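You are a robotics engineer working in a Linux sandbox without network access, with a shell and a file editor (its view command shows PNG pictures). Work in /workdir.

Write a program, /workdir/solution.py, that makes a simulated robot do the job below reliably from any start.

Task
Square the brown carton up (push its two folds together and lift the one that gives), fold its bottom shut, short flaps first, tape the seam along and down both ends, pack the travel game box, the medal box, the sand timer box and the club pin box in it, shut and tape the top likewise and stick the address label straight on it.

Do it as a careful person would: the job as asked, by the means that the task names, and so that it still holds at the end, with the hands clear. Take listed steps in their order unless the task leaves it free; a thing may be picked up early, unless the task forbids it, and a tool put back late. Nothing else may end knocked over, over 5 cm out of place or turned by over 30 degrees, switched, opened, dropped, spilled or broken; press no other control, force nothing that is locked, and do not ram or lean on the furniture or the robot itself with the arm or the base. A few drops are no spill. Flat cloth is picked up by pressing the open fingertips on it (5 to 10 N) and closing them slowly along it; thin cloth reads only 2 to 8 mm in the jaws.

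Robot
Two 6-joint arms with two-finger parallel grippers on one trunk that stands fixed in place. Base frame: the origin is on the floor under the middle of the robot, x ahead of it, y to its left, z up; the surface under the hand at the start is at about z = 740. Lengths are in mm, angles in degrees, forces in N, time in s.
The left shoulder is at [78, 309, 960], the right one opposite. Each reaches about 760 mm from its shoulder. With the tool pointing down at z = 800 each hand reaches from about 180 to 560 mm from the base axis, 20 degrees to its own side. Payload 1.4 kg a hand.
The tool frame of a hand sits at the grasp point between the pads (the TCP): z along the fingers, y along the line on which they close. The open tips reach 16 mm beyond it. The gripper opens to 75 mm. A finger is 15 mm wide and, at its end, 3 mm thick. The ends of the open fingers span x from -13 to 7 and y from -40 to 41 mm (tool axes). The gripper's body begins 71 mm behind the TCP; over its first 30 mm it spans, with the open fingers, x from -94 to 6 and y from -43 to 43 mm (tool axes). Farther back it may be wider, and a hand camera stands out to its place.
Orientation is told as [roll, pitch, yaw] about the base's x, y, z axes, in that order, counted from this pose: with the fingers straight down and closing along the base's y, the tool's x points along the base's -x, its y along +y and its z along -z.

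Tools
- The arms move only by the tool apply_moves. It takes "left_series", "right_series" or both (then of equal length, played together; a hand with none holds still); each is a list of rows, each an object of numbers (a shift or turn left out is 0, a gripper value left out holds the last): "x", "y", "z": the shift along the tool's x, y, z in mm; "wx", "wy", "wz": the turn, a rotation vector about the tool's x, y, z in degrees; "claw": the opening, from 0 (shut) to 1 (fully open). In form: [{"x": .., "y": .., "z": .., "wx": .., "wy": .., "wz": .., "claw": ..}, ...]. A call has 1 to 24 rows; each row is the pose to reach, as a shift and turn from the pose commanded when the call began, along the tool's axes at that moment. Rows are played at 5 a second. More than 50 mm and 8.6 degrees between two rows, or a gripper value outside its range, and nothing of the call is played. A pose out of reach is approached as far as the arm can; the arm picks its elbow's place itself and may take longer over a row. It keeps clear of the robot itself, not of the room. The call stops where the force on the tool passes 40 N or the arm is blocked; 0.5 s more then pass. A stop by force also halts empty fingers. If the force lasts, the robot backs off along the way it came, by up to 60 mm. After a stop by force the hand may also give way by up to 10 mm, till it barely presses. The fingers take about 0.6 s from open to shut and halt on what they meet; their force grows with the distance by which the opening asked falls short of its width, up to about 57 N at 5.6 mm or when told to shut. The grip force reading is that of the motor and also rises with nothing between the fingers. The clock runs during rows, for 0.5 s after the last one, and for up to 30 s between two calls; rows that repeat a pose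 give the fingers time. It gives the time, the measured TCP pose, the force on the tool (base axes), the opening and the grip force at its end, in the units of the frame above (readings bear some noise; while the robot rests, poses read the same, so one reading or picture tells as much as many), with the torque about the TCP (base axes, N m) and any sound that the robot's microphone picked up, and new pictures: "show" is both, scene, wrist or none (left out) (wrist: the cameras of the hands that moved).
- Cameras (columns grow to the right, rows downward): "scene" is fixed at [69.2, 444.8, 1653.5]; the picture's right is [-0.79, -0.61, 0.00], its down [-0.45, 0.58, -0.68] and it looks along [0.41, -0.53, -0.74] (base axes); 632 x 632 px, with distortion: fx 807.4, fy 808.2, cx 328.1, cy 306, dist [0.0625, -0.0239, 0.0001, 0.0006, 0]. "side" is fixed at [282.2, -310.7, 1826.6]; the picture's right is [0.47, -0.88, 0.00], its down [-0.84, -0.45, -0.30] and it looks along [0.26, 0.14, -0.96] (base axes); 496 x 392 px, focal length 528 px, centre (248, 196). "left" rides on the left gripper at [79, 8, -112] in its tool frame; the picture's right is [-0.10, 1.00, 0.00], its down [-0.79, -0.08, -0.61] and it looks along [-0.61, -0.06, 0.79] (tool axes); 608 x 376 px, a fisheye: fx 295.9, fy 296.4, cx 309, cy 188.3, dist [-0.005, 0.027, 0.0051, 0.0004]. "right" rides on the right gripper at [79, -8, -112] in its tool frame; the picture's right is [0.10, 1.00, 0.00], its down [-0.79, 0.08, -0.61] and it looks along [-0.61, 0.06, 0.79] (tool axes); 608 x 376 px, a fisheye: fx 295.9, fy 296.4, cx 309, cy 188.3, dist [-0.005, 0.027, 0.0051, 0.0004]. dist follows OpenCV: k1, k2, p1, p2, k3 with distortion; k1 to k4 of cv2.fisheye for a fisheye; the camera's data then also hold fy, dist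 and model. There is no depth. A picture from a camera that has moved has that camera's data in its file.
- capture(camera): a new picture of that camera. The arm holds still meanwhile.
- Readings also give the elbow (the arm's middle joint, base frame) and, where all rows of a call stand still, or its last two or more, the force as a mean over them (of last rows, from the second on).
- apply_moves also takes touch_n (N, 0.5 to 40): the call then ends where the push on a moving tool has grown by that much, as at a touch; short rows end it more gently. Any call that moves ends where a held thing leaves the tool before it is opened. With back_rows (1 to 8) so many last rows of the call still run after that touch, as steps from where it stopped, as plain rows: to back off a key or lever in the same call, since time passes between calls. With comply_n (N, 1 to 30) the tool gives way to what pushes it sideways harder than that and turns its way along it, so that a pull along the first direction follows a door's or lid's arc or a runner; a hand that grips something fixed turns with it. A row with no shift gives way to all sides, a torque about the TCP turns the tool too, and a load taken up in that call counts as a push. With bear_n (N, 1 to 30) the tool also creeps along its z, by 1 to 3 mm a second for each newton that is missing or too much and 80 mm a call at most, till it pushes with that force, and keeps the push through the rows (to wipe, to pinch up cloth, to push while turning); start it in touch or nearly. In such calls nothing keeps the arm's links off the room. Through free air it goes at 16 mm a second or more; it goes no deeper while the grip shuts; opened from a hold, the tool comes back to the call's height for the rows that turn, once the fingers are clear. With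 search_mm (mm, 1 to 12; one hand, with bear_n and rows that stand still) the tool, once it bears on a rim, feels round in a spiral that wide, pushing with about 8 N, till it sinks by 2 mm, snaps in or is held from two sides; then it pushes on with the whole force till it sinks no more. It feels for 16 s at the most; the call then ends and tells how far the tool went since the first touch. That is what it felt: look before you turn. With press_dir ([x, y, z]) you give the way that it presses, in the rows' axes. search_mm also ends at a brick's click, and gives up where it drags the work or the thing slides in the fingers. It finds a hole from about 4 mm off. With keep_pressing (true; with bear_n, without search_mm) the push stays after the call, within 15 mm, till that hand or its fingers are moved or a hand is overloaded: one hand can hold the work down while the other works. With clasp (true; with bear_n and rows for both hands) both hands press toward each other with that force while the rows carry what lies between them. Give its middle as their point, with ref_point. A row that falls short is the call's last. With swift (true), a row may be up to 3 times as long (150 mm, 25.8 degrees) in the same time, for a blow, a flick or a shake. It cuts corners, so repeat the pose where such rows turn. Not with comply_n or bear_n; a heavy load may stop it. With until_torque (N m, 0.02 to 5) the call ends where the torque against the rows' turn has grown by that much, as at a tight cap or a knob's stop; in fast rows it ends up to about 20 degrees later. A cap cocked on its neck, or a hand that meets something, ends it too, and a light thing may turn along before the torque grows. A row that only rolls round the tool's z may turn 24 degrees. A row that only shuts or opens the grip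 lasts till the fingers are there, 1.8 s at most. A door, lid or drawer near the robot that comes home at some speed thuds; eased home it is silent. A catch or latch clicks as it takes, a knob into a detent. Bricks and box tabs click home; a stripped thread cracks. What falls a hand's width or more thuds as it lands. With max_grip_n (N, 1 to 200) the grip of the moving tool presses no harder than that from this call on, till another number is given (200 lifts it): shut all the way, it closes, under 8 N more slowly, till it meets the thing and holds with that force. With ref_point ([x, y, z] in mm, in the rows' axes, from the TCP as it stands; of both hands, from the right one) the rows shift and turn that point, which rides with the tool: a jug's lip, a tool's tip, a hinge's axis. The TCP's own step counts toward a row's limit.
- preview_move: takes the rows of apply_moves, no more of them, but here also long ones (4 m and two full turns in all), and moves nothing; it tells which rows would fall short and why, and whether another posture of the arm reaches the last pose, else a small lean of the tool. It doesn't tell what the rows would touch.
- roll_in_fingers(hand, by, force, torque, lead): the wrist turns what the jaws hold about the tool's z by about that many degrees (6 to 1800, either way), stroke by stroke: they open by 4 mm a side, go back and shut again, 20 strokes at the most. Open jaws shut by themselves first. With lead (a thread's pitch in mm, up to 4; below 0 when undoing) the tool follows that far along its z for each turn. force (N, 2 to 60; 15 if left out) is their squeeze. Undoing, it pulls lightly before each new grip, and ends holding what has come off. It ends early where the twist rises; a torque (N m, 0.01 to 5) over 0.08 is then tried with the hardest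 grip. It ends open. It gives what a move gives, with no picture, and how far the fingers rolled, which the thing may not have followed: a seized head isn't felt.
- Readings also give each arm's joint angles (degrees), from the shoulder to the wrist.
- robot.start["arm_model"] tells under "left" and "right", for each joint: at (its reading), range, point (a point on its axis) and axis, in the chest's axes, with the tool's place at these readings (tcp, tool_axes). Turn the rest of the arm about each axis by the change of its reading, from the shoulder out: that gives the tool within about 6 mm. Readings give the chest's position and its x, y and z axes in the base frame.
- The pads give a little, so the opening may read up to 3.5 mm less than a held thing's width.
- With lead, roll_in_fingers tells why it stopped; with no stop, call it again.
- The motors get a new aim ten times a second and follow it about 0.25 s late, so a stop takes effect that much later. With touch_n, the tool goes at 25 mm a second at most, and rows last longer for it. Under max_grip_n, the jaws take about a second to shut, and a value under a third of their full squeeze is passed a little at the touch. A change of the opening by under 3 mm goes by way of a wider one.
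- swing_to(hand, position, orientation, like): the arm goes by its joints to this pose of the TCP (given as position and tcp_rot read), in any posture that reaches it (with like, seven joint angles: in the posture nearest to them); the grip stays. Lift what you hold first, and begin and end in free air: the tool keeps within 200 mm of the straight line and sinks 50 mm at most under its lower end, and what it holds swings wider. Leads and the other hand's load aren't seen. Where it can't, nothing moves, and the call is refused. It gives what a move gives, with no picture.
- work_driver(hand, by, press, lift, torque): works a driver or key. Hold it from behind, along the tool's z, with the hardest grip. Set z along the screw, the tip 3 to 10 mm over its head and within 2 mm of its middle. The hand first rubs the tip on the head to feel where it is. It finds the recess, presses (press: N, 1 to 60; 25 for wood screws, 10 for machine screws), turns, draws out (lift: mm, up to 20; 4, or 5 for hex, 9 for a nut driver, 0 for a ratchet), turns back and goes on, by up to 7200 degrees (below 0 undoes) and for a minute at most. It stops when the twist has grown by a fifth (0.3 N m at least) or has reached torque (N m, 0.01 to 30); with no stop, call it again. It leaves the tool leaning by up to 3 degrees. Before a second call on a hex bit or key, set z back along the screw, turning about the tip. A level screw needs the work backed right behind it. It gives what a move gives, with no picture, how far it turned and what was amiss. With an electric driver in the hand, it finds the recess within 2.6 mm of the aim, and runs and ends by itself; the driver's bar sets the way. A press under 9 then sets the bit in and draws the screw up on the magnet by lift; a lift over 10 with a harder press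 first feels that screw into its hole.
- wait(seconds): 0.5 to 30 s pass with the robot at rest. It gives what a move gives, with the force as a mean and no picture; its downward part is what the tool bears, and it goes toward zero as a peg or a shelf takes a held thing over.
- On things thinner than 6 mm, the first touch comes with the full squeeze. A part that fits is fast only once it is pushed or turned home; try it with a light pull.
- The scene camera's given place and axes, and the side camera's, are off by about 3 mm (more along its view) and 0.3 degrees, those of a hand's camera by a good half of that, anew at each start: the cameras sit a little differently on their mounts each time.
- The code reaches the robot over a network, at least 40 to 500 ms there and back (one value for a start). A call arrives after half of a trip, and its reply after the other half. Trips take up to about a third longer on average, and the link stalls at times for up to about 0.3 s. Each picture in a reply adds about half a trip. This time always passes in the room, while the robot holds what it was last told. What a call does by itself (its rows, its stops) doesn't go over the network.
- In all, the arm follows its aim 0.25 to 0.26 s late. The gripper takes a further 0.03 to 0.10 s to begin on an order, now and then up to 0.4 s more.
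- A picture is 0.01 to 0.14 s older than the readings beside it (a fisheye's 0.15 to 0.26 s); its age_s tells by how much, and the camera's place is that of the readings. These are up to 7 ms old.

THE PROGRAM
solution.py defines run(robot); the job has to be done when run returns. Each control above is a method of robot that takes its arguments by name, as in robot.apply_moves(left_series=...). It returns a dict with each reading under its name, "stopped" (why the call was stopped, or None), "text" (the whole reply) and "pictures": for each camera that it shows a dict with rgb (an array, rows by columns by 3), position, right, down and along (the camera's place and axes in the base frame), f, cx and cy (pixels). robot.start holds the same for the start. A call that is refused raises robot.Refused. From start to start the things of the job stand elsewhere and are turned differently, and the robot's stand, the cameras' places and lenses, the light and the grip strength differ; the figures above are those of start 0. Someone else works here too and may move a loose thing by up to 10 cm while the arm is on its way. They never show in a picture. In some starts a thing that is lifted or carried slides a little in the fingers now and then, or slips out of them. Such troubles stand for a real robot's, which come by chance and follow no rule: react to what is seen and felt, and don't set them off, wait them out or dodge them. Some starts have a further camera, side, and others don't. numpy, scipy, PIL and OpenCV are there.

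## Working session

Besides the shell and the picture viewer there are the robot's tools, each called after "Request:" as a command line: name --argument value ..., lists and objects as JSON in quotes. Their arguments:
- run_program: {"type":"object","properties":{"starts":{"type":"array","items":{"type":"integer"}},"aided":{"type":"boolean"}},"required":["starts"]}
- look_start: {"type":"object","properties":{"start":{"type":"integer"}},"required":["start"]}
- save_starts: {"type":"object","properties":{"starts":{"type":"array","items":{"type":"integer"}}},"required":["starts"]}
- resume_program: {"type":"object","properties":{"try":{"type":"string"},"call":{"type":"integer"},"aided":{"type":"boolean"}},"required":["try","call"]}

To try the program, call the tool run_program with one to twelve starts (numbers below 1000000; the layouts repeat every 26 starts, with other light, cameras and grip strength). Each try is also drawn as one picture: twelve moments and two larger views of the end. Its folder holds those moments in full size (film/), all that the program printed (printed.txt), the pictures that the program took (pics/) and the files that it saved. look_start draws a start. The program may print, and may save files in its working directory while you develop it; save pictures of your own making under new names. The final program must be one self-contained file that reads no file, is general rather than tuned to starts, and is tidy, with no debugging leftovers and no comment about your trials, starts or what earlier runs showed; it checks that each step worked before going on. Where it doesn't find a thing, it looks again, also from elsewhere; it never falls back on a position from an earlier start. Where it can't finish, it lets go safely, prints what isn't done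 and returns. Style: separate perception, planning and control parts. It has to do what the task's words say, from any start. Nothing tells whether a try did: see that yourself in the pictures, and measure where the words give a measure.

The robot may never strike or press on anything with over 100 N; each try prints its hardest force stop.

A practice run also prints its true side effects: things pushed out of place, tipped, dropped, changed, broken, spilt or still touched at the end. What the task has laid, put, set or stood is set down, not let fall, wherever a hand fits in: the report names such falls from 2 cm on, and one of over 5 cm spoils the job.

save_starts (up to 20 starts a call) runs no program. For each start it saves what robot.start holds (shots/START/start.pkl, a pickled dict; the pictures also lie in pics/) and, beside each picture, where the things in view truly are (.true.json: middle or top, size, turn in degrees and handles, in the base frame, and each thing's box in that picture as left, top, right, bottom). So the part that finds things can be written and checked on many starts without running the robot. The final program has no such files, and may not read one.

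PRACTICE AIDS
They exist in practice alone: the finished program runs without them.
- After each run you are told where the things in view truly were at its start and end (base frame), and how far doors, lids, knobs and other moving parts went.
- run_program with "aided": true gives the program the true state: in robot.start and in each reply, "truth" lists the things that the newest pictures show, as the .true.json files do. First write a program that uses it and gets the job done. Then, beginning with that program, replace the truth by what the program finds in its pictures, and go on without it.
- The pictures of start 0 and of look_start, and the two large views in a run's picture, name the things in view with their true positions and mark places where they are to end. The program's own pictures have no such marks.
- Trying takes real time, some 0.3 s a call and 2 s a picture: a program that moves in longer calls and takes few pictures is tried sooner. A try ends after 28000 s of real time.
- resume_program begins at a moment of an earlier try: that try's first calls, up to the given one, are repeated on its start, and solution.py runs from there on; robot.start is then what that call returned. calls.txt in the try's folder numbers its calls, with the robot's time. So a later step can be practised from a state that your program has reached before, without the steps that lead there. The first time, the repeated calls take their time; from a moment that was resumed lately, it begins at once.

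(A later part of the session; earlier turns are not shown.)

```bash
cd /workdir; sed -n 301,600p p/c_perception.py
```

```text
    seen = view.lookup(view.project(points))[2]
    points, directions, parts = points[seen], directions[seen], parts[seen]
    if not len(points):
        return np.zeros(0), np.zeros((0, len(keys))), np.zeros((0, len(view.calibration.of(view.camera))))
    pixels, normals = view.project(points), view.normals(points, directions)
    pull = np.column_stack([((view.project(points + 0.1 * e) - pixels) * normals).sum(1) * 10 for e in np.eye(3)])
    back = np.array([inv(box.T) for box in thing.boxes()])
    by_thing = np.zeros((len(points), len(keys)))
    for column, key in enumerate(keys):
        motion = (np.array([box.T for box in thing.nudged({key: 0.1}).boxes()]) @ back)[parts]
        moved = np.einsum("nij,nj->ni", motion[:, :3, :3], points) + motion[:, :3, 3]
        by_thing[:, column] = ((moved - points) * pull).sum(1) * 10
    by_camera = [pull @ view.T[:3, :3], np.radians(np.cross(points - view.eye, pull) @ view.T[:3, :3])]
    if view.camera in HANDS:
        anchors, lines = view.posture(view.camera).joint_lines()
        by_joint = np.radians((np.cross(points[:, None] - anchors, pull[:, None]) * lines).sum(2))
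        by_camera.append(by_joint @ view.calibration.basis(view.joints[view.camera]))
    return view.nearest_edges(pixels, normals, radius), by_thing, -np.hstack(by_camera)


def refine(things, spreads, views, radii, screens=(), calibrate=False):
    """Least squares on the edges of things in all views.

    spreads tells for each thing what may change, and by about how much. With calibrate, the calibration is fitted
    along with them; it is then still to be accepted.
    """
    things, calibration = list(things), views[0].calibration
    own = ((0.8, 0.12), (0.4, 0.04)) if calibrate else ((2.0, 0.25), (0.7, 0.06))
    priors = [vec(*spread.values()) for spread in spreads] + [np.repeat(own[view.camera not in HANDS], 3) for view in views]
    ends = np.cumsum([0] + [len(prior) for prior in priors])
    block, shared = [slice(a, b) for a, b in zip(ends, ends[1:])], slice(ends[-1], None)
    firmness = block_diag(np.diag(np.concatenate(priors) ** -2), calibration.accepted[1] * (1 if calibrate else 1e8))
    origin = calibration.accepted[0] if calibrate else calibration.errors
    state = np.concatenate([np.zeros(ends[len(things)]), *[view.own_error for view in views], calibration.errors - origin])
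    for radius in radii:
        misses, slopes = [], []
        for (i, thing), (k, view) in itertools.product(enumerate(things), enumerate(views)):
            others = [box for other in things if other is not thing for box in other.boxes()]
            miss, by_thing, by_camera = edge_equations(thing, list(spreads[i]), view, radius, [*screens, *others])
            slope = np.zeros((len(miss), len(state)), np.float32)
            slope[:, block[i]], slope[:, block[k - len(views)]] = by_thing, by_camera[:, :6]
            slope[:, shared][:, Calibration.PARTS[view.camera]] = by_camera
            misses.append(miss[np.isfinite(miss)])
            slopes.append(slope[np.isfinite(miss)])
        miss, slope, step = np.concatenate(misses), np.vstack(slopes).astype(float), 0 * state
        for scale in np.maximum(1.0, radius / vec(1, 2, 3, 4)):
            weighted = slope.T * (0.15 / (1 + ((miss - slope @ step) / scale) ** 2) ** 2)
            normal = weighted @ slope + firmness
            step = np.linalg.solve(normal, weighted @ miss - firmness @ state)
        state = state + step
        things = [thing.nudged(dict(zip(spread, step[block[i]]))) for i, (thing, spread) in enumerate(zip(things, spreads))]
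        if calibrate:
            calibration.errors = origin + state[shared]
            calibration.firmness = np.linalg.inv(np.linalg.inv(normal)[shared, shared])
        for k, view in enumerate(views):
            view.own_error = state[block[k - len(views)]]
            view.update(remask=False)
    return things


def support(thing, views, screens=(), parts=None):
    """The share of a thing's visible outline (or of some of its parts') that lies on edges, and how much is visible."""
    found = visible = 0
    for view in views:
        points, directions, owners = outline(thing, view, screens)
        seen = view.lookup(view.project(points))[2] & (True if parts is None else np.isin(owners, parts))
        if seen.any():
            miss = view.nearest_edges(view.project(points[seen]), view.normals(points[seen], directions[seen]), 4)
            found += np.sum(np.abs(miss) < 1.2 + 0.8 * view.pixels_per_mm(points[seen]))
            visible += seen.sum()
    return found / max(visible, 1), visible


def align(hand, things, views):
    """A first guess at an arm's joint errors: those that put the things' outlines on the edges in its views."""
    views = [view for view in views if view.camera == hand]
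    outlines = [[np.vstack(field) for field in zip(*(outline(thing, view, pitch=12.0)[:2] for thing in things))]
                for view in views]
    random = np.random.default_rng(0)
    mean, covariance = np.zeros(6), np.diag((1.5 * Calibration.JOINT_SPREAD) ** 2)
    for slack, count in ((16, 2000), (12, 600), (9, 400), (7, 300), (5, 300), (4, 300)):
        errors = random.multivariate_normal(mean, covariance, count)
        total = sum(view.edge_score(view.project(points, view.camera_pose(errors)), view.normals(points, directions), slack)
                    for view, (points, directions) in zip(views, outlines))
        elite = errors[np.argsort(-total)[:25]]
        mean, covariance = elite.mean(0), 1.3 * np.cov(elite.T)
    views[0].calibration.of(hand)[6:12] += mean


# =============================================================================
# PERCEPTION: finding things
# =============================================================================
FINE = (7, 5, 4, 3, 3)


def map_points(height):
    x, y = np.meshgrid(MAP_X, MAP_Y, indexing="ij")
    return np.stack([x, y, np.full(x.shape, height)], -1)


def colour_map(views, colour, height, screens=()):
    """Over the table at this height: the share of the views that show the colour; NaN where none sees."""
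    hits = looks = 0
    points = map_points(height)
    for view in views:
        rows, columns, seen = view.lookup(view.project(points))
        if screens:
            seen[seen] = ~hidden([box._replace(half=box.half + 5, round=False) for box in screens], view.eye, points[seen])
        hits, looks = hits + (seen & view.coloured(colour)[rows, columns]), looks + seen
    return np.where(looks > 0, hits / np.maximum(looks, 1), np.nan)


def peaks(chart, size, count):
    """The middles of the strongest blobs of about this size in a map."""
    smooth = cv2.GaussianBlur(np.float32(np.nan_to_num(chart)), (0, 0), size / 3 / CELL)
    top = (smooth == cv2.dilate(smooth, np.ones((9, 9), np.uint8))) & (smooth > max(0.08, 0.4 * smooth.max()))
    return [(MAP_X[i], MAP_Y[j]) for i, j in np.argwhere(top)[np.argsort(-smooth[top])[:count]]]


def tint(thing, views, screens=()):
    """The share of the visible spots on a thing that have its colours."""
    hits = looks = 0
    for view, (colour, points) in itertools.product(views, paint(thing).items()):
        rows, columns, seen = view.lookup(view.project(points))
        if screens:
            seen &= ~hidden(screens, view.eye, points)
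        hits, looks = hits + (seen & view.coloured(colour)[rows, columns]).sum(), looks + seen.sum()
    return hits / max(looks, 1)


def confirmed(guesses, views, reach, turns, screens=()):
    """The best match near the guesses, refined; None if the views do not bear it out."""
    matches = sorted((sweep(guess, views, reach, 4, turns, screens) for guess in guesses), key=lambda match: -match[1])
    for match, _ in matches:
        thing, = refine([match], [match.SPREAD], views, FINE, screens)
        share, visible = support(thing, views, screens)
        if share > 0.5 and visible > 15 and tint(thing, views, screens) > 0.33:
            return thing
    return None


def find_flat_carton(views):
    """The flat carton, anywhere on the table, with its longer top wall on the right."""
    middle = Carton(460, -240, -60)
    carton, _ = sweep(middle, views, 260, 13, range(-75, 76, 6))
    return confirmed([carton], views, 16, range(-6, 7, 2))


def find_gun(views, screens=()):
    top = TABLE + 2 * Gun.HEIGHT - 5
    hub, roll = (np.nan_to_num(colour_map(views, colour, top)) for colour in ("red", "orange"))
    chart = cv2.GaussianBlur(hub, (0, 0), 4) * cv2.GaussianBlur(roll, (0, 0), 8) * 8
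    guesses = []
    for x, y in peaks(chart, 30, 2):
        turned = [Gun(on_table(x, y, TABLE + Gun.HEIGHT, yaw) @ pose(-Gun.ROLL)) for yaw in range(0, 360, 4)]
        guesses.append(best_of(turned, views, 6, screens))
    return confirmed(guesses, views, 12, (-4, -2, 0, 2, 4), screens=screens)


def find_label(views, screens=()):
    height = TABLE + Label.HEIGHT
    white, black = (np.nan_to_num(colour_map(views, colour, height)) for colour in ("white", "black"))
    wood = np.nan_to_num(colour_map(views, "brown", height))
    chart = 40 * np.prod([cv2.GaussianBlur(m, (0, 0), size) for m, size in ((white, 4), (black, 10), (wood, 22))], 0)
    guesses = [sweep(Label(on_table(x, y, height, 0)), views, 40, 8, range(-60, 61, 8), screens)[0]
               for x, y in peaks(chart, 30, 3)]
    return confirmed(guesses, views, 8, (-4, -2, 0, 2, 4), screens)


def find_item(name, views, screens=(), fallen=False):
    """A box lying anywhere on the table; a fallen one may lie on any face."""
    a, b, c = Item.SIZES[name]
    guesses = []
    for size in [(a, b, c), (a, c, b), (b, c, a)] if fallen else [(a, b, c)]:
        for x, y in peaks(colour_map(views, ITEM_COLOURS[name], TABLE + size[2] - 10, screens), size[1], 2):
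            item = Item(name, on_table(x, y, TABLE + size[2] / 2, 0), size)
            guesses.append(sweep(item, views, 30, 6, range(0, 180, 10), screens)[0])
    return confirmed(guesses, views, 4, (-4, 0, 4), screens=screens)


def rescan(carton, loose, views, screens):
    """The carton with each of its loose angles, in turn, at the one of its values that the views show."""
    for key, values in loose.items():
        carton = best_of([carton.skewed(a) if key == "skew" else carton.bent({key: a}) for a in values], views, 3, screens)
    return carton


def locate(guesses, views, screens=(), loose=None):
    """A thing close to one of the guesses or, if it has been moved, a hand's length from there; None if it is not.

    loose gives the values that its angles may have, as far as they are not known.
    """
    loose = loose or {}
    flaps = {key: values for key, values in loose.items() if key != "skew"}
    spread = {**guesses[0].SPREAD, **dict.fromkeys(loose, 5.0)}
    best, most = None, 0
    for reach, step, turns, trust in ((16, 4, range(-8, 9, 4), 1.3), (135, 9, range(-42, 43, 6), 1.0)):
        for guess in guesses:
            shapes = [guess.skewed(skew) for skew in loose["skew"]] if "skew" in loose and reach < 50 else [guess]
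            guess, _ = max((sweep(rescan(shape, flaps, views, screens), views, reach, step, turns, screens) for shape in shapes),
                           key=lambda match: match[1])
            guess, _ = sweep(rescan(guess, loose, views, screens), views, 8, 4, (-3, 0, 3), screens)
            for view in views:
                view.reset()
            thing, = refine([guess], [spread], views, FINE, screens)
            share, visible = support(thing, views, screens)
            merit = trust * visible * (share - 0.35)
            #D log(f"   locate r{reach} {thing.centre} {thing.yaw:.1f} support {share:.2f}/{visible} tint {tint(thing, views, screens):.2f}", [round(thing.angles[k]) for k in loose])
            if share > 0.45 and visible > 15 and tint(thing, views, screens) > 0.33 and merit > most:
                best, most, sure, errors = thing, merit, share > 0.7, [view.own_error for view in views]
        if best and sure:
            break
    if best:
        for view, error in zip(views, errors):
            view.reset(error)
    return best


def learn_from(things, spreads, views, screens=()):
    """Fit the calibration along with things that were found, and keep it if the views then agree well."""
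    calibration = views[0].calibration
    fitted = refine(things, spreads, views, (4, 4, 3, 3), screens, calibrate=True)
    if support(fitted[0], views, screens)[0] > 0.6:
        calibration.accept()
        return fitted
    calibration.revert()
    return things


def locate_held(thing, tool, views):
    """A thing between the fingers, where it may have slid along them or turned about their line; None if it is not."""
    x, z = grid(*[range(-24, 25, 4)] * 2)
    shifts = np.column_stack([x, 0 * x, z]) @ tool[:3, :3].T
    turns = np.arange(-32, 33, 4)
    options = [thing.changed(T=tool @ pose(R=rotation(turn * Y)) @ inv(tool) @ thing.T) for turn in turns]
    table = np.array([scores(option, views, shifts, 3) for option in options]) - 0.1 * np.add.outer(np.abs(turns), norm(shifts))
    i, j = np.unravel_index(table.argmax(), table.shape)
    thing, = refine([options[i].changed(T=shifted(options[i].T, shifts[j]))], [dict.fromkeys(RIGID, 3.0)], views, FINE)
    share, visible = support(thing, views)
    #D log(f"   held: turn {turns[i]} shift {x[j]},{z[j]} support {share:.2f}/{visible}")
    return thing if share > 0.45 and visible > 15 else None


def find_table(views, screens):
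    """The table's front edge, where its top is bare, and what stands at its back."""
    share = colour_map(views, "brown", TABLE, screens)
    bare = cv2.morphologyEx(np.uint8(~(share < 0.6)), cv2.MORPH_OPEN, np.ones((3, 3), np.uint8)) > 0
    ahead = (MAP_Y > -550) & (MAP_Y < 250)
    edge = MAP_X[np.argmax((share[:, ahead] > 0.5).sum(1) > 1.5 * (share[:, ahead] < 0.5).sum(1) + 10)]
    over_table = bare[(MAP_X > edge + 20) & (MAP_X < edge + 200)].mean(0) > 0.7
    covered = cv2.blur(np.float32((share < 0.7) & over_table), (5, 5)) > 0.5
    standing = cv2.morphologyEx(np.uint8(covered), cv2.MORPH_OPEN, np.ones((7, 15), np.uint8)) * (MAP_X > edge + 200)[:, None]
    walls = []
    for first in range(0, len(MAP_Y), 10):
        rows = standing[:, first:first + 10].any(1)
        if rows.any():
            walls.append(Box(pose([MAP_X[rows.argmax()] + 150, MAP_Y[first] + 22.5, TABLE]), vec(155, 30, 260)))
    return Table(edge, bare, walls)


def calibrate(views):
    """Fit the arms' and cameras' errors to views of the flat carton from many sides; give the carton."""
    views[0].calibration.revert()
    fixed = [view for view in views if view.camera not in HANDS]
    carton = find_flat_carton(fixed) or find_flat_carton(views)
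    if carton is None:
        return None
    for hand in HANDS:
        align(hand, [carton], views)
    for radii in ((12, 9, 7), (7, 5, 4, 3)):
        for view in views:
            view.update()
        carton, = refine([carton], [carton.SPREAD], views, radii, calibrate=True)
    agreed = all(support(carton, [view for view in views if view.camera == hand])[0] > 0.6 for hand in HANDS)
    return carton if agreed else None
```

```bash
cd /workdir; cat p/e_strokes.py
```

```text
# =============================================================================
# PLANNING: choosing how to hold the hand
# =============================================================================
DIRECTIONS_DOWN = vec(*[(tilt, azimuth) for tilt in range(0, 91, 10)
                        for azimuth in np.linspace(0, 360, max(1, round(36 * sin(tilt))), endpoint=False)]).T
ORIENTATIONS = (axes(mix(-Z, level(DIRECTIONS_DOWN[1]), DIRECTIONS_DOWN[0]), y=level(DIRECTIONS_DOWN[1] + 90))[:, None]
                @ np.array([rotation(roll * Z) for roll in range(0, 360, 15)])).reshape(-1, 3, 3)
ROOM_WANTED, ROOM_NEEDED, MARGIN_WANTED, MARGIN_NEEDED = 14.0, 5.0, 16.0, 4.0
PARKED = vec(-15, -30, 115, 70, 90, 0)                          # joint angles that keep an arm out of the other's way
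EYE, SIGHT = vec(79, 0, -112), unit(vec(-0.49, 0, 0.87))        # a hand's camera, and its clearest line of sight


def turned(axis, degrees):
    """Rotations about an axis."""
    return Rotation.from_rotvec(np.multiply.outer(degrees, axis), degrees=True).as_matrix()


def slant(R, direction):
    """The angle between the fingers and a direction."""
    return np.degrees(np.arccos(np.clip(R[..., 2] @ direction, -1, 1)))


def reach(p, R, point=TIP, force=0 * Z):
    """The aim that brings a point of the tool to p."""
    return Aim(pose(p - (R * point[..., None, :]).sum(-1), R), np.asarray(force, float), point)


def touch(p, R, way, force=0.0):
    """The aim at which the fingertips touch a surface at p, and press it this way."""
    return reach(p, R, TIP + np.clip(6 * way @ R, -1, 1) * vec(5.5, 3, 0), force * way)


def working_shape(hand, opening):
    """The hand's shape for a stroke: toward their tips, the fingers may come ever nearer to things."""
    fingers = np.vstack(finger_points(opening))
    fingers[:, 3] = -np.maximum(0, ROOM_WANTED - 0.2 * (TIP[2] - fingers[:, 2]))
    return np.vstack([fingers, palm_balls(hand, opening)])


Choice = namedtuple("Choice", "index cost arm")


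def choose(hand, stages, cost, opening=0.0, other_arm=(), needed=ROOM_NEEDED):
    """The cheapest of many ways to do a stroke, allowing for joint limits and for room.

    Each stage is an aim, which holds one pose for each way, and the boxes that are about then. The result also has
    the arm's balls at each stage, and other_arm is the same of the other arm.
    """
    q = joint_angles(hand, np.stack([aim.T for aim, _ in stages], 1))
    margin = joint_margin(q).min(1)
    cost = np.where(margin > MARGIN_NEEDED, cost + 1.5 * np.maximum(0, MARGIN_WANTED - margin), np.inf)
    order, shape = np.argsort(cost)[:np.isfinite(cost).sum()], working_shape(hand, opening)
    best, least = None, np.inf
    for first in range(0, len(order), 60):
        ways = order[first:first + 60]
        room = np.full(len(ways), ROOM_WANTED)
        for k, (_, boxes) in enumerate(stages):
            open_ = (room > needed) & (cost[ways] + 3 * (ROOM_WANTED - room) < least)
            ways, room = ways[open_], room[open_]
            if len(ways):
                room = np.minimum(room, room_of(hand, q[ways, k], shape, boxes, other_arm[k % len(other_arm)] if len(other_arm) else ()))
        for way, total in zip(ways, np.where(room > needed, cost[ways] + 3 * (ROOM_WANTED - room), np.inf)):
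            best, least = (way, total) if total < least else (best, least)
    if best is None:
        raise Trouble(f"the {hand} hand has no room or no reach")
    #D LAST.append((hand, int(least), int(margin[best]), int(min(room_of(hand, q[best, k][None], shape, b, other_arm[k % len(other_arm)] if len(other_arm) else ())[0] for k, (_, b) in enumerate(stages)))))
    return Choice(best, least, whole_arm(hand, q[best], hand_balls(hand, opening)))


def cheapest(options, plan):
    """The option whose plan costs least, and that plan."""
    plans, trouble = [], Trouble("there is no way to do it")
    for option in options:
        try:
            plans.append((option, plan(option)))
        except Trouble as failure:
            trouble = failure
    if not plans:
        raise trouble
    return min(plans, key=lambda pair: pair[1].cost)


#D LAST = []
def viewpoint(hand, target, way, span, near, boxes, other_arm):
    """An aim from which a hand's camera sees the target from about this far and this way, near some joint angles."""
    R = ORIENTATIONS[ORIENTATIONS @ SIGHT @ way > cos(50)]
    R, spans = np.concatenate([R] * 3), np.repeat(span * vec(0.85, 1, 1.2), len(R))
    aim = Aim(pose(target - spans[:, None] * (R @ SIGHT) - R @ EYE, R))
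    cost = (60 * (1 - R @ SIGHT @ way) + np.abs(spans / span - 1) * 30
            + np.nan_to_num(norm((joint_angles(hand, aim.T) - near) * JOINT_WEIGHT)) / 25)
    wide = [box._replace(half=box.half + 30) for box in boxes if box is not TRUNK] + [TRUNK]
    return Aim(aim.T[choose(hand, [(aim, wide)], cost, FULL_OPENING, [other_arm], needed=12).index])


# =============================================================================
# PLANNING: strokes on the carton
# =============================================================================
TABLE_FRICTION = 0.27


def between(start, goal, share):
    """The carton part of the way from one place on the table to another."""
    x, y, _ = (1 - share) * start.centre + share * goal.centre
    return start.at(x, y, start.yaw + share * wrap(goal.yaw - start.yaw))


class Slide:
    """Two fingertips press on the flat carton and draw it over the table."""

    FORCE = 3.5

    def __init__(self, carton, goal, boxes):
        line = level(90 - wrap(goal.yaw - carton.yaw) / 2 - carton.yaw)
        self.spots = {hand: 85 * SIDE[hand] * line + 3 * Z for hand in HANDS}
        places = [between(carton, goal, share) for share in (0, 0.5, 1)]
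        self.R, arm = {}, ()
        for hand in HANDS:
            R = ORIENTATIONS[np.abs(slant(ORIENTATIONS, -Z) - 40) < 21]
            stages = [(self.aim(hand, place, R=R).off(up * Z), boxes) for place in places for up in (0, 40)]
            choice = choose(hand, stages, np.abs(slant(R, -Z) - 35) / 3 + 25 * SIDE[hand] * R[:, 1, 2], other_arm=arm)
            self.R[hand], arm = R[choice.index], choice.arm

    def aim(self, hand, carton, before=None, R=None):
        aim = touch(apply(carton.T, self.spots[hand]), self.R[hand] if R is None else R, -Z, self.FORCE)
        if before is None:
            return aim
        way = unit(apply(carton.T, self.spots[hand]) - apply(before.T, self.spots[hand]))
        return aim.pressing(aim.force + TABLE_FRICTION * (self.FORCE + 0.5) * way)


class Squaring:
    """The left fingers stop the fold that lies on the table; the right ones push the other fold and lift it."""

    CHEEK, BACKED, OVER = 9.0, 100, 140
    FORCES = vec(2, 8, 12, 20, 30, 40, 50, 60, 70), vec(12, 16, 15, 12, 9, 7, 6, 5, 5)

    def __init__(self, carton, boxes):
        lean, flip = grid(range(-20, 51, 5), (-1, 1))
        self.style, self.cost, arm = {}, 0.0, ()
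        for hand in ("right", "left"):
            skews = (2, 45, 90, self.BACKED) + ((self.OVER,) if hand == "right" else ())
            stages = [(self.aim(hand, carton, skew, style=(lean, flip)), boxes + carton.skewed(skew).boxes()) for skew in skews]
            stages.append((stages[0][0].off(40 * Z - 16 * SIDE[hand] * carton.T[:3, 0]), boxes))
            choice = choose(hand, stages, np.abs(lean - 5) / 3, other_arm=arm)
            self.style[hand], arm = (lean[choice.index], flip[choice.index]), choice.arm
            self.cost += choice.cost

    @staticmethod
    def folds(carton, skew):
        """The inner corners of the left fold and of the right one."""
        corner = vec(LENGTH / 2 + WIDTH / 2 * cos(skew), 0, WIDTH / 2 * sin(skew))
        return apply(carton.skewed(skew).T, [-corner, corner])

    def aim(self, hand, carton, skew, share=1.0, style=None):
        """The aim at this skew, with a share of the force that it takes."""
        lean, flip = style or self.style[hand]
        along, (low, high) = carton.T[:3, 0], self.folds(carton, skew)
        way = unit(low - high)
        force = share * np.interp(skew, *self.FORCES) * way
        tilt = np.interp(skew, (40, 80), (33, 48)) if hand == "left" else np.interp(skew, (15, 90), (12, -25))
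        R = turned(along, lean) @ axes(mix(-Z, SIDE[hand] * along, tilt), y=np.multiply.outer(flip, along))
        if hand == "left":
            foot = touch(low - 6 * along - BOARD * Z, R, -Z)
            return foot.pressing(-force * [1, 1, 0] * (skew <= 90) - 3 * Z)
        cheek = vec(-1.5, 0, self.CHEEK) - 5 * np.multiply.outer(flip, Y)
        if skew > 90:
            return reach(high + along + 3 * Z, R, cheek, share * (-0.7 * along - np.interp(skew, (100, 115), (4.5, 3)) * Z))
        return reach(high - BOARD * way + 2.5 * Z * (skew <= 10), R, cheek, force - share * Z * (skew > 25))


def rolling(carton, goal, roll):
    """The carton on its way to a goal: lifted, moved while it rolls with its near side going up, and set down."""
    places, lift = [], 18.0 if roll else 2.0
    for share in np.linspace(0, 1, 13):
        T = between(carton, goal, share).T @ pose(R=rotation(-roll * share * X))
        lowest = min(box.T[2, 3] - np.abs(box.T[2, :3]) @ box.half for box in carton.changed(T=T).boxes())
        places.append(carton.changed(T=shifted(T, (TABLE + lift - lowest) * Z)))
    return [carton, *places, carton.changed(T=shifted(places[-1].T, -lift * Z))]


class Clasping:
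    """The hands clasp the carton by its short walls: two left fingertips steer it, the right tip is a pivot."""

    FORCE, OPENING = 6.0, 60.0

    def __init__(self, carton, goal, roll, boxes):
        path = rolling(carton, goal, roll)
        places = [path[0], *path[1:-1:4], path[-1]]
        spin, tilt = grid(range(0, 360, 15), range(-50, 51, 10))
        line = mix(Y, Z, spin)
        options = {"left": axes(mix(X, np.cross(X, line), tilt), y=line),
                   "right": ORIENTATIONS[np.abs(slant(ORIENTATIONS, -between(carton, goal, 0.5).T[:3, 0]) - 45) < 22]}
        costs = {"left": np.abs(tilt) / 4 + np.abs(wrap(spin - 90, 180)) / 8,
                 "right": sum(np.abs(slant(options["right"], -place.T[:3, 0]) - 45) for place in (carton, goal)) / 4}
        self.R, self.cost, arm = {}, 0.0, ()
        for hand, R in options.items():
            stages = [(self.aim(hand, place, R=R), boxes + place.boxes()) for place in places]
            stages += [(self.aim(hand, place, back=30, R=R), boxes) for place in (path[0], path[-1])]
            choice = choose(hand, stages, costs[hand], self.OPENING * (hand == "left"), arm)
            self.R[hand], arm = R[choice.index], choice.arm
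            self.cost += choice.cost

    def aim(self, hand, carton, share=0.0, back=0.0, R=None):
        R = self.R[hand] if R is None else R
        way = SIDE[hand] * carton.T[:3, 0]
        aim = touch(carton.centre - (HALF_LENGTH + back) * way, carton.T[:3, :3] @ R if hand == "left" else R, way)
        return aim.pressing(share * (self.FORCE * way + 0.6 * Z))


class Folding:
    """One hand folds a flap while the other backs the carton from the opposite side.

    One of them, the fork, uses both open fingertips so that the carton cannot swing round. It folds last.
    """

    RADIUS = 61.0

    def __init__(self, carton, walls, boxes):
        self.wall = dict(zip(HANDS, walls))
        self.fork, self.torque, self.last = ("left", 290.0, 100) if walls == SHORT else ("right", 430.0, 90)
        self.opening = {self.fork: FULL_OPENING, OTHER[self.fork]: 0.0}
        self.backing_height = {self.fork: 25.0 if carton.angles[self.wall[self.fork], UPPER] < 12 else -12.0, OTHER[self.fork]: -12.0}
        self.style, arm = {}, ()
        for hand in (self.fork, OTHER[self.fork]):
            def stages(style, *moments):
                return [(self.aim(hand, carton, angle, radius, back=back, style=style),
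                         boxes + carton.folded([self.wall[hand]], angle).boxes()) for angle, radius, back in moments]

            inward = carton.flap_point(self.wall[hand], 0, 0)[2]
            tilt, flip = grid(range(30, 71, 5), (-1, 1))
            R = axes(mix(-Z, inward, tilt), y=np.multiply.outer(flip, np.cross(Z, inward)))
            R = R if hand == self.fork else ORIENTATIONS[slant(ORIENTATIONS, inward) < 95]
            cost = np.abs(slant(R, inward) - 42) / 3 + np.abs(slant(R, -Z) - 48) / 3
            ending = stages((R, 0 * R[:, 0]), (self.last, None, 0), (75, None, 0))
            last = R[choose(hand, ending, cost, self.opening[hand], arm[:1]).index]
            turns = rotation_vector(last.T @ R)
            cost = np.abs(slant(R, inward) - 40) / 2 + norm(turns) / 4
            moments = (0, None, 0), (0, None, 25), (30, None, 0), (55, None, 0), (0, self.backing_height[hand], 0)
            choice = choose(hand, stages((last, turns), *moments), cost, self.opening[hand], arm)
            self.style[hand], arm = (last, turns[choice.index]), [choice.arm[4]] * 4 + [choice.arm[3]]

    def aim(self, hand, carton, angle, radius=None, force=0.0, back=0.0, style=None):
        last, turn = style or self.style[hand]
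        R = last @ Rotation.from_rotvec(turn * np.interp(angle, (25, 80), (1, 0)), degrees=True).as_matrix()
        p, _, way = carton.flap_point(self.wall[hand], angle, radius or self.RADIUS)
        return touch(p - back * way, R, way, force)

    def aims(self, pusher, carton, angle, share=0.0, back=0.0):
        force, backer = share * self.torque / self.RADIUS, OTHER[pusher]
        return {pusher: self.aim(pusher, carton, angle, force=force, back=back),
                backer: self.aim(backer, carton, 0, self.backing_height[backer], 0.9 * force * max(0, cos(angle)), back)}


class Creasing:
    """The fingers straddle a short wall, take its flap down and pinch it toward the wall, so that it stays folded."""

    WIDE, NARROW, DEPTH, ABOVE = 64.0, 14.0, 36.0, 64.0

    def __init__(self, carton, wall, boxes):
        self.wall = wall
        options = grid(range(-40, 41, 5), (-1, 1), range(-40, 41, 10))
        about = boxes + [box for name, box in zip(carton.panels(), carton.boxes()) if name not in (wall, (wall, UPPER))]
        stages = [(self.aim(carton, height, self.WIDE, 8, style=options), about) for height in (-self.DEPTH, self.ABOVE)]
        cost = np.abs(options[0]) / 4 + np.abs(options[2]) / 4
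        self.hand, choice = cheapest(HANDS, lambda hand: choose(hand, stages, cost, self.WIDE))
        self.style = [option[choice.index] for option in options]

    def aim(self, carton, height, opening, gap=0.0, force=0.0, style=None):
        """The aim with the tips at this height over the hinge and the outer finger this gap from the wall."""
        lean, flip, aside = style or self.style
        hinge, _, inward = carton.flap_point(self.wall, 0, 0)
        R = turned(inward, lean) @ axes(-Z, y=np.multiply.outer(flip, inward))
        p = hinge + height * Z + (opening / 2 - gap) * inward + np.multiply.outer(aside, carton.T[:3, 1])
        return reach(p, R, force=-force * Z)


class Holding:
    """The left hand keeps the lid down and the carton in its place for taping."""

    def __init__(self, carton, boxes):
        tilt, flip = grid(range(30, 66, 5), (-1, 1))
        R = axes(mix(-Z, carton.T[:3, 0], tilt), y=np.multiply.outer(flip, carton.T[:3, 1]))
        stages = [(self.across(carton, up, R=R), boxes + carton.folded(WALLS, 90).boxes()) for up in (0, 70)]
        self.R = R[choose("left", stages, np.abs(tilt - 47) / 2, FULL_OPENING).index]

    def across(self, carton, up=0.0, force=0.0, R=None):
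        """A fingertip on each long flap, near the end at which the tape arrives last."""
        return touch(lid_point(carton, -75, 0, up), self.R if R is None else R, -Z, force)

    def plan_aside(self, carton, boxes, gun_arm):
        R = ORIENTATIONS[(slant(ORIENTATIONS, -Z) > 35) & (slant(ORIENTATIONS, -Z) < 81)]
        index, *spots = grid(range(len(R)), (-20, 10, 40), (56,))
        R = R[index.astype(int)]
        stages = [(self.aside(carton, up, style=(R, *spots)), boxes + carton.folded(WALLS, 90).boxes()) for up in (0, 25)]
        cost = slant(R, -Z) / 10 + np.abs(spots[0]) / 10
        i = choose("left", stages, cost, other_arm=[gun_arm], needed=3).index
        self.style = R[i], *[spot[i] for spot in spots]

    def aside(self, carton, up=0.0, force=0.0, style=None):
        """The shut fingertips on the far flap, beside the tape's way."""
        R, along, across = style or self.style
        return touch(lid_point(carton, along, across, up), R, -Z, force)


def lid_point(carton, along, across, up=0.0):
    offset = np.multiply.outer(along, carton.T[:3, 0]) + np.multiply.outer(across, carton.T[:3, 1])
    return vec(*carton.centre[:2], carton.lid + up) + offset


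def roller_aim(carton, grasp, along, up, lean, force=(0.0, 0.0)):
    """The aim that puts the roller of the held gun over the seam. Along and force are counted toward the left.

    With no lean the gun hangs straight down; with a lean its handle trails.
    """
    way = -carton.T[:3, 0]
    x, y = -mix(Z, way, lean), mix(-way, Z, lean)
    R = np.column_stack([x, y, np.cross(x, y)]) @ grasp[:3, :3]
    return reach(lid_point(carton, -along, 0, up), R, apply(inv(grasp), Gun.ROLLER), force[0] * way + force[1] * Z)
```

```bash
cd /workdir; cat p/f_placing.py p/m_control.py
```

```text
# =============================================================================
# PLANNING: picking and placing
# =============================================================================
TAPING_GRASP = pose([-55, -17, -3], axes(mix(-Z, X, 30), y=-Y))
Grasps = namedtuple("Grasps", "T cost width")                   # poses of the tool in a thing's frame
Goals = namedtuple("Goals", "paths cost")                       # for each goal, a thing's poses on its way down
Transfer = namedtuple("Transfer", "hand grasp width path cost")


def grasps_of(thing):
    """From above, leaning about the line on which the fingers close; the gun by its handle, close to its weight."""
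    if isinstance(thing, Gun):
        lean, flip = grid(range(20, 51, 5), (-1, 1))
        T = pose([-50, -17, -3], axes(mix(-Z, X, lean), y=np.multiply.outer(flip, Y)))
        return Grasps(T, np.abs(lean - 28) / 5, np.full(len(T), Gun.HANDLE_WIDTH))
    turn, lean, offset = grid((0, 90, 180, 270), range(-55, 56, 5), (-0.3, -0.15, 0, 0.15, 0.3))
    width, length = thing.size[np.int32(turn % 180 == 0)], thing.size[np.int32(turn % 180 != 0)]
    tips = (offset * (length - 30) + 8 * sin(lean))[:, None] * level(turn) + (thing.size[2] / 2 - 16) * Z
    T = reach(tips, axes(mix(-Z, level(turn), lean), y=level(turn + 90))).T
    cost = np.abs(lean) / 6 + np.abs(offset) * 10 + np.maximum(0, width - 53) * 2
    return Grasps(T[width < 62], cost[width < 62], width[width < 62])


def body(thing):
    """Balls that stand for a thing, in its own frame."""
    if isinstance(thing, Gun):
        return Gun.BALLS
    radius = max(thing.parts()[0].half[2], 8.0)
    x, y = grid(*[np.linspace(-h, h, int(h / 9) + 2) for h in thing.parts()[0].half[:2] - radius + 3])
    return np.column_stack([x, y, 0 * x, 0 * x + radius])


def onto_table(places, cost):
    return Goals(np.stack([shifted(places, 45 * Z), places], 1), cost)


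def transfer(thing, goals, boxes, hands=HANDS, grasps=None, needed=ROOM_NEEDED):
    """How one hand best takes a thing to one of the goals. A thing with no pose may lie anywhere."""
    grasps = grasps or grasps_of(thing)
    lifts = [] if thing.T is None else [thing.T, shifted(thing.T, 45 * Z)]

    def plan(option):
        hand, width = option
        reachable = grasps.width == width
        for T in lifts:
            reachable &= joint_margin(joint_angles(hand, T @ grasps.T)) > MARGIN_NEEDED
        k, g = (index.astype(int) for index in grid(np.flatnonzero(reachable), range(len(goals.paths))))
        if not len(k):
            raise Trouble(f"the {hand} hand has no reach")
        stages = [(Aim(T @ grasps.T[k]), boxes) for T in lifts + list(np.swapaxes(goals.paths[g], 0, 1))[::-1]]
        choice = choose(hand, stages, grasps.cost[k] + goals.cost[g], width + 8, needed=needed)
        return Transfer(hand, grasps.T[k[choice.index]], width, goals.paths[g[choice.index]], choice.cost)

    return cheapest(itertools.product(hands, set(grasps.width)), plan)[1]


def free_places(thing, xs, ys, yaws, table, boxes, room):
    """Level poses at which a thing would lie on bare table, clear of some boxes."""
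    x, y, yaw = grid(xs, ys, yaws)
    T = pose(np.column_stack([x, y, 0 * x + thing.centre[2]]), turned(Z, yaw))
    balls = placed(T, body(thing))
    rim = balls[..., :3] + (balls[..., 3:] + 12) * unit(balls[..., :3] - T[:, None, :3, 3])
    return T[table.holds(rim) & (room_to_boxes(balls, [box for box in boxes if box is not TABLE_TOP]) > room)]


def suited(places, hand, grasp, opening, boxes, count):
    """Of some places, those at which a hand can use a grasp with the most ease."""
    q = joint_angles(hand, places @ grasp)
    margin = np.minimum(joint_margin(q), joint_margin(joint_angles(hand, shifted(places @ grasp, 70 * Z))))
    places, q, margin = (values[margin > MARGIN_NEEDED + 4] for values in (places, q, margin))
    if not len(places):
        raise Trouble("there is no free place in reach")
    room = room_of(hand, q, working_shape(hand, opening), [box for box in boxes if box is not TABLE_TOP])
    cost = np.maximum(0, 25 - margin) + 3 * np.maximum(0, ROOM_WANTED - room)
    best = np.argsort(cost)[:count]
    return places[best], cost[best]


def parking(item, table, boxes, keep_out):
    """A transfer that takes an item out of the way."""
    places = free_places(item, range(260, 600, 25), range(-50, 420, 25), range(0, 180, 30), table, boxes + keep_out, 28)
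    cost = norm(places[:, :2, 3] - [390, 130]) / 15
    return transfer(item, onto_table(places[np.argsort(cost)[:80]], np.sort(cost)[:80]), boxes)


def turning_gun(gun, table, boxes, keep_out):
    """A transfer that lays the gun so that the right hand can take it for taping."""
    places = free_places(gun, range(380, 620, 30), range(-720, -400, 25), range(10, 100, 8), table, boxes + keep_out, 20)
    places, cost = suited(places, "right", TAPING_GRASP, 50, boxes, 150)
    cost = cost + distance(places, gun.T) / 40 + angle_between(places, gun.T) / 10
    return transfer(gun, onto_table(places, cost), boxes, ["right"])


def homing(gun, home, boxes):
    """A transfer that lays the gun at its own place, or close to it."""
    x, y, yaw = grid((-15, 0, 15), (-15, 0, 15), (-8, 0, 8))
    places = home.T @ pose(np.column_stack([x, y, 0 * x]), turned(Z, yaw))
    return transfer(gun, onto_table(places, np.hypot(x, y) / 3 + np.abs(yaw) / 2), boxes, ["right"])


# Where each item goes: what it lies on, and its place across the carton. All keep to the middle of its length,
# out of the short flaps' way.
SLOTS = {"travel game box": (None, 31.0), "medal box": ("travel game box", 34.0),
         "sand timer box": (None, -30.0), "club pin box": ("sand timer box", -30.0)}


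def into_carton(item, carton, packed):
    """Goals in an item's slot. The hand comes down in the middle and swings the item out toward the long wall."""
    below, across = SLOTS[item.name]
    floor = TABLE + 2 * BOARD
    if below in packed:
        floor = packed[below].centre[2] + packed[below].size[2] / 2
        across += np.clip(apply(inv(carton.T), packed[below].centre)[1] - SLOTS[below][1], -12, 12)
    along, inset, tilt = grid((0, 4, 8), (0, 3, 6), (0, 5, 10, 14))
    side, rise = np.sign(across), floor + item.size[2] / 2 + item.size[1] / 2 * sin(tilt)
    over = carton.lid + FLAP + 12 - floor
    path = []
    for up, share, ease in ((over, 0, 8), (0.7 * over, 0, 0), (0.43 * over, 0.45, 0), (0.19 * over, 0.9, 0), (0, 1, 0)):
        p = lid_point(carton, along, (across - side * inset) * share) * [1, 1, 0] + np.multiply.outer(rise + up, Z)
        path.append(pose(p, carton.T[:3, :3] @ turned(X, side * tilt * share + ease)))
    return Goals(np.stack(path, 1), along / 2 + 2.2 * inset + tilt / 2)


def packing(item, carton, packed, table, boxes):
    """The transfer that packs an item, or else one that lays it where a hand can take it for that; and which it is."""
    goals, grasps = into_carton(item, carton, packed), grasps_of(item)
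    grasps = Grasps(*(field[grasps.width == item.size[1]] for field in grasps))
    about = boxes + carton.boxes()
    ideal = transfer(item.changed(T=None), goals, about, grasps=grasps, needed=0)
    try:
        direct = transfer(item, goals, about, grasps=grasps, needed=0)
        if direct.cost < ideal.cost + 14:
            return direct, True
    except Trouble:
        pass
    places = free_places(item, range(240, 560, 20), range(-420, 200, 20), range(0, 360, 15), table, about, 25)
    places, cost = suited(places[places[:, 1, 3] > min(item.centre[1], 0) - 120], ideal.hand, ideal.grasp, 75, about, 120)
    return transfer(item, onto_table(places, cost), about), False


class Labelling:
    """The left hand takes the label by its free end and lays it on the near flap; the right one presses it on."""

    BITE, OPENING, ACROSS = 16.0, 22.0, -40.0

    def __init__(self, label, carton, boxes):
        options = grid(range(-40, 41, 10), range(15, 36, 5), (-1, 1))
        about = boxes + carton.boxes()
        stages = [(self.take(label.T, back, options), about) for back in (0, 45)]
        stages += [(self.take(shifted(label.T, 60 * Z), 30, options), about), (self.lay(carton, 8, style=options), about)]
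        choice = choose("left", stages, np.abs(options[0]) / 2 + np.abs(options[1] - 20), self.OPENING, needed=2)
        self.style = [option[choice.index] for option in options]
        R = ORIENTATIONS[slant(ORIENTATIONS, -Z) < 51]
        stages = [(self.press(carton, along, 0, up, R=R), about) for along, up in ((30, 0), (30, 40))]
        self.R = R[choose("right", stages, np.abs(slant(R, -Z) - 20) / 3, other_arm=choice.arm[3:]).index]

    def take(self, T, back=0.0, style=None, steeper=0.0):
        """The aim at which the fingers have the free end of a label at T between them, or are back from there."""
        swing, pitch, flip = style or self.style
        R = axes(mix(level(swing), -Z, pitch), y=np.multiply.outer(flip, Z))
        R = T[:3, :3] @ rotation(steeper * Y) @ R
        return reach(apply(T, [self.BITE - Label.HALF[0] - back, 0, 0]), R)

    def goal(self, carton):
        return pose(lid_point(carton, 0, self.ACROSS), carton.T[:3, :3])

    def lay(self, carton, up, back=0.0, style=None):
        return self.take(shifted(self.goal(carton), up * Z), back, style, steeper=15)

    def press(self, carton, along, across, up=0.0, force=0.0, R=None):
        return touch(apply(self.goal(carton), [along, across, up]), self.R if R is None else R, -Z, force)


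# =============================================================================
# PLANNING: where to work
# =============================================================================
def zone(carton, left, right, near, far, height=200.0):
    """A box on the table that reaches this far from the carton's middle."""
    middle = pose([(right - left) / 2, (far - near) / 2, 0])
    return Box(on_table(*carton.centre[:2], TABLE, carton.yaw) @ middle, vec((left + right) / 2, (near + far) / 2, height))


def room_between(zones, boxes):
    """How far some zones are from the things that stand on the table."""
    x, y = grid(np.linspace(-1, 1, 17), np.linspace(-1, 1, 13))
    points = np.vstack([apply(T, np.column_stack([x, y, 0 * x]) * half + 15 * Z) for T, half, _ in zones])
    return room_to_boxes(np.column_stack([points, 0 * points[:, 0]]), [box for box in boxes if box is not TABLE_TOP])


def work_zone(place):
    return zone(place, 165, 175, 128, 128)


def work_place(carton, label, table, boxes):
    """The standing carton at a place where all the work on it is in reach."""
    x, y, yaw = grid(range(390, 481, 10), range(-290, -139, 15), (-62, -57, -52))
    standing = carton.skewed(90).rolled()
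    for i in np.argsort(np.hypot(1.3 * (x - 415), y + 170) + 3 * np.abs(yaw + 57)):
        place = standing.at(x[i], y[i], yaw[i])
        if x[i] > table.edge + 88 and room_between([zone(place, 120, 120, 115, 115)], boxes) > 5:
            upright = place.folded(WALLS, 90, LOWER).resting()
            try:
                Labelling(label, upright.folded(WALLS, 90), boxes)
                for stage in (place, upright):
                    Folding(stage.folded(SHORT, 90), LONG, boxes)
                    Folding(stage, SHORT, boxes)
                return place
            except Trouble:
                continue
    raise Trouble("there is no room to work")


def squaring_zones(carton, flat, place):
    """What the carton and the fingers pass over on the way to the squaring place, there, and on to the work place."""
    shares = np.linspace(0, 1, 5)
    return ([zone(between(carton, flat, share), 188, 188, 126, 126) for share in shares[1:]] + [zone(flat, 300, 205, 126, 126)]
            + [zone(between(flat.skewed(90), place, share), 115, 115, 135, 135) for share in shares[:-1]])


def squaring_place(carton, place, table, boxes):
    """The flat carton where it can be squared up: where it lies, if that will do, or else as near as may be."""
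    dx, dy, yaw = grid(range(-120, 41, 20), range(-120, 81, 20), (carton.yaw, -90, -80, -70, -60))
    effort = np.hypot(dx, dy) + 2 * np.abs(wrap(yaw - carton.yaw))
    effort[effort < 30] *= 20
    for i in np.argsort(effort)[:400]:
        flat = carton.at(carton.centre[0] + dx[i], carton.centre[1] + dy[i], yaw[i])
        folds = Squaring.folds(flat, 2)
        zones = squaring_zones(carton, flat, place)
        if not -104 < flat.yaw < -55 or folds[:, 0].min() < table.edge + 70 or room_between(zones[4 * (effort[i] == 0):], boxes) < 4:
            continue
        try:
            if Squaring(flat, boxes).cost + Clasping(flat.skewed(90), place, 90, boxes).cost < (55 if effort[i] else 70):
                return flat
        except Trouble:
            continue
    raise Trouble("there is no room to square the carton")


# =============================================================================
# CONTROL
# =============================================================================
STIFFNESS = np.radians(vec(80, 80, 80, 10, 10, 10) * 1000)      # N mm for each degree that a joint gives
FRICTION_LAG = vec(0.11, 0.36, 0.26, 0.28, 0.2, 0.18)           # degrees by which a joint stays behind
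NOTHING = np.zeros((0, 4))

Load = namedtuple("Load", "balls weight centre", defaults=[NOTHING, 0.0, np.zeros(3)])     # in the tool frame


class Stopped(Trouble):
    """The robot ended a move early."""


class Arms:
    """Moves the soft arms. Aims are true poses; commands allow for joint errors, friction, load and wanted force."""

    def __init__(self, robot, calibration):
        self.robot, self.calibration = robot, calibration
        self.reading, self.cameras = robot.start, list(robot.start["pictures"])
        self.sounds = ""
        self.load = {hand: Load() for hand in HANDS}
        self.command, self.aim, self.lead, self.bias = {}, {}, {}, {}
        for hand in HANDS:
            self.restart(hand)

    def restart(self, hand):
        """Take the measured pose as the commanded one, as the robot does after a stop."""
        roll_pitch_yaw = Rotation.from_euler("xyz", self.reading[hand + "_tcp_rot"], degrees=True)
        self.command[hand] = pose(self.reading[hand + "_position"], roll_pitch_yaw.as_matrix() @ FINGERS_DOWN)
        self.aim[hand] = Aim(self.tool(hand))
        self.lead[hand], self.bias[hand] = np.zeros(6), np.zeros(3)

    def readings(self, hand):
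        return np.delete(self.reading[hand + "_joint angles"], 2)

    def joints(self, hand):
        return self.readings(hand) + self.calibration.joints(hand, self.readings(hand))

    def tool(self, hand):
        return Posture(hand, self.joints(hand)).tool

    def opening(self, hand):
        return max(0.0, self.reading[hand + "_width"])

    def shape(self, hand, opening=None):
        return np.vstack([hand_balls(hand, self.opening(hand) if opening is None else opening), self.load[hand].balls])

    def balls(self, hand):
        return whole_arm(hand, self.joints(hand), self.shape(hand))

    def point(self, hand):
        """Where the working point of a hand is."""
        return apply(self.tool(hand), self.aim[hand].point)

    def miss(self, hand):
        """From the working point to where it should be."""
        return apply(self.aim[hand].T, self.aim[hand].point) - self.point(hand)

    def push(self, hand):
        """The force that a hand puts on the world at its working point, from how far its joints have given."""
        posture, load = Posture(hand, self.joints(hand)), self.load[hand]
        torque = (joint_angles(hand, self.command[hand]) - self.lead[hand] - self.readings(hand)) * STIFFNESS
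        torque = np.nan_to_num(torque) - posture.levers(load.centre)[:, 2] * load.weight
        trust = 1 / (FRICTION_LAG * STIFFNESS)
        return np.linalg.lstsq(posture.levers(self.aim[hand].point) * trust[:, None], torque * trust, rcond=None)[0]

    def commands(self, hand, aims):
        """The poses to command for a series of aims."""
        load = self.load[hand]
        q = joint_angles(hand, np.array([shifted(aim.T, self.bias[hand]) for aim in aims]))
        if np.any(joint_margin(q) < -4):
            raise Trouble(f"a pose is out of the {hand} arm's reach")
        before = joint_angles(hand, self.aim[hand].T)
        result = []
        for aim, angles in zip(aims, q):
            posture = Posture(hand, angles)
            torque = posture.levers(aim.point) @ aim.force + posture.levers(load.centre)[:, 2] * load.weight
            moved = np.nan_to_num(joint_angles(hand, aim.T) - before)
            self.lead[hand] = np.clip(self.lead[hand] + 0.7 * moved, -FRICTION_LAG, FRICTION_LAG)
            before = before + moved
            result.append(angles - self.calibration.joints(hand, angles) + torque / STIFFNESS + self.lead[hand])
        return list(Posture(hand, np.clip(result, JOINT_LOW + 1, JOINT_HIGH - 1)).tool)

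    def play(self, paths, openings=None, **options):
        """Play one series of aims for each hand, together, one aim a row."""
        count = max(len(path) for path in paths.values())
        wanted = {hand: [self.command[hand]] + self.commands(hand, path + path[-1:] * (count - len(path)))
                  for hand, path in paths.items()}
        rows = {hand: [] for hand in paths}
        for i in range(count):
            parts = max(math.ceil(max(distance(*w[i:i + 2]) / 49, angle_between(*w[i:i + 2]) / 8.4, 1)) for w in wanted.values())
            for hand, w in wanted.items():
                rows[hand] += [blend(w[i], w[i + 1], (k + 1) / parts) for k in range(parts)]
        for first in range(0, len(next(iter(rows.values()))), 24):
            self.send({hand: series[first:first + 24] for hand, series in rows.items()}, openings or {}, options)
        self.aim.update({hand: path[-1] for hand, path in paths.items()})

    def send(self, poses, openings, options):
        arguments = {}
        for hand, series in poses.items():
            steps = inv(self.command[hand]) @ np.array(series)
            claw = {"claw": float(np.clip(openings[hand] / FULL_OPENING, 0, 1))} if hand in openings else {}
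            arguments[hand + "_series"] = [dict(zip(("x", "y", "z", "wx", "wy", "wz"), row), **claw)
                                           for row in np.hstack([steps[:, :3, 3], rotation_vector(steps)]).tolist()]
        try:
            self.take(self.robot.apply_moves(**arguments, **options))
        except self.robot.Refused as refusal:
            raise Trouble(f"a move was refused: {refusal}") from refusal
        self.command.update({hand: series[-1] for hand, series in poses.items()})
        if self.reading["stopped"] or "out of reach" in self.reading["text"]:
            for hand in HANDS if self.reading["stopped"] else poses:
                self.restart(hand)
            raise Stopped(self.reading["stopped"] or "a row was out of reach")

    def take(self, reply):
        self.reading = reply
        self.sounds += " ".join(line for line in reply["text"].splitlines() if "heard" in line)

    def move(self, goals, step=40.0, spin=7.5, rest=0, openings=None, **options):
        """Move hands in straight lines through their aims, by at most step mm and spin degrees a row."""
        goals = {hand: aims if isinstance(aims, list) else [aims] for hand, aims in goals.items()}
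        paths = {hand: [self.aim[hand]] for hand in goals}
        for k in range(max(len(aims) for aims in goals.values())):
            legs = {hand: (paths[hand][-1], aims[min(k, len(aims) - 1)]) for hand, aims in goals.items()}
            count = max(math.ceil(max(distance(a.T, b.T) / step, angle_between(a.T, b.T) / spin,
                                      norm(a.force - b.force) * 3 / step, 1)) for a, b in legs.values())
            for hand, (a, b) in legs.items():
                paths[hand] += [a.toward(b, (i + 1) / count) for i in range(count)]
        self.play({hand: path[1:] + path[-1:] * rest for hand, path in paths.items()}, openings, **options)

    def servo(self, goals, step=8.0, gain=0.7, firm=True, **options):
        """Move, then add part of each hand's miss to its later commands; unless firm, not along its force."""
        self.move(goals, step, **options)
        misses = {hand: self.miss(hand) for hand in goals}
        for hand, miss in misses.items():
            along = 0 * X if firm else unit(self.aim[hand].force)
            self.bias[hand] = np.clip(self.bias[hand] + gain * (miss - along * (miss @ along)), -25, 25)
        return misses

    def settle(self, goals, step=20.0, within=1.5, **options):
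        """Move in free air until the hands are truly at their aims."""
        for _ in range(4):
            if max(norm(miss) for miss in self.servo(goals, step, **options).values()) < within:
                return
            goals = {hand: self.aim[hand] for hand in goals}

    def travel(self, hand, aim, boxes, opening=None):
        """Take a hand to an aim by any free way. The fingers go to the opening at the start."""
        goal = joint_angles(hand, aim.T)
        if joint_margin(goal) < 0:
            raise Trouble(f"a place is out of the {hand} arm's reach")
        shape = self.shape(hand) if opening is None else np.vstack([self.shape(hand), hand_balls(hand, opening)])
        corners = route(hand, self.joints(hand), goal, shape, boxes, self.balls(OTHER[hand]))
        path = []
        for a, b in zip(corners, corners[1:]):
            T = Posture(hand, np.linspace(a, b, 21)).tool
            count = math.ceil(20 * max((distance(T[:-1], T[1:]) / 44).max(), (angle_between(T[:-1], T[1:]) / 7.6).max(), 0.05))
            path += [Aim(T, point=aim.point) for T in Posture(hand, np.linspace(a, b, count + 1)[1:]).tool]
        self.bias[hand] = np.zeros(3)
        self.play({hand: path + path[-1:]}, None if opening is None else {hand: opening})

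    def feel(self, hands, height):
        """Learn from hands whose working points rest on a surface at this height."""
        for hand in hands:
            self.calibration.touched(hand, self.readings(hand), self.aim[hand].point, height)

    def grip(self, hand, opening, force=200):
        self.play({hand: [self.aim[hand]] * 3}, {hand: opening}, max_grip_n=force)

    def wait(self, seconds):
        for part in np.diff(np.append(np.arange(0, seconds, 30), seconds)):
            self.take(self.robot.wait(seconds=float(part)))

    def look(self, *cameras, bare=False):
        """New views from those of the cameras that are there; unless bare, what the hands hold is masked."""
        joints = {hand: self.readings(hand) for hand in HANDS}
        shapes = {hand: (self.opening(hand), NOTHING if bare else self.load[hand].balls) for hand in HANDS}
        return [View(camera, self.robot.capture(camera=camera)["pictures"][camera], joints, shapes, self.calibration)
                for camera in cameras if camera in self.cameras]
```

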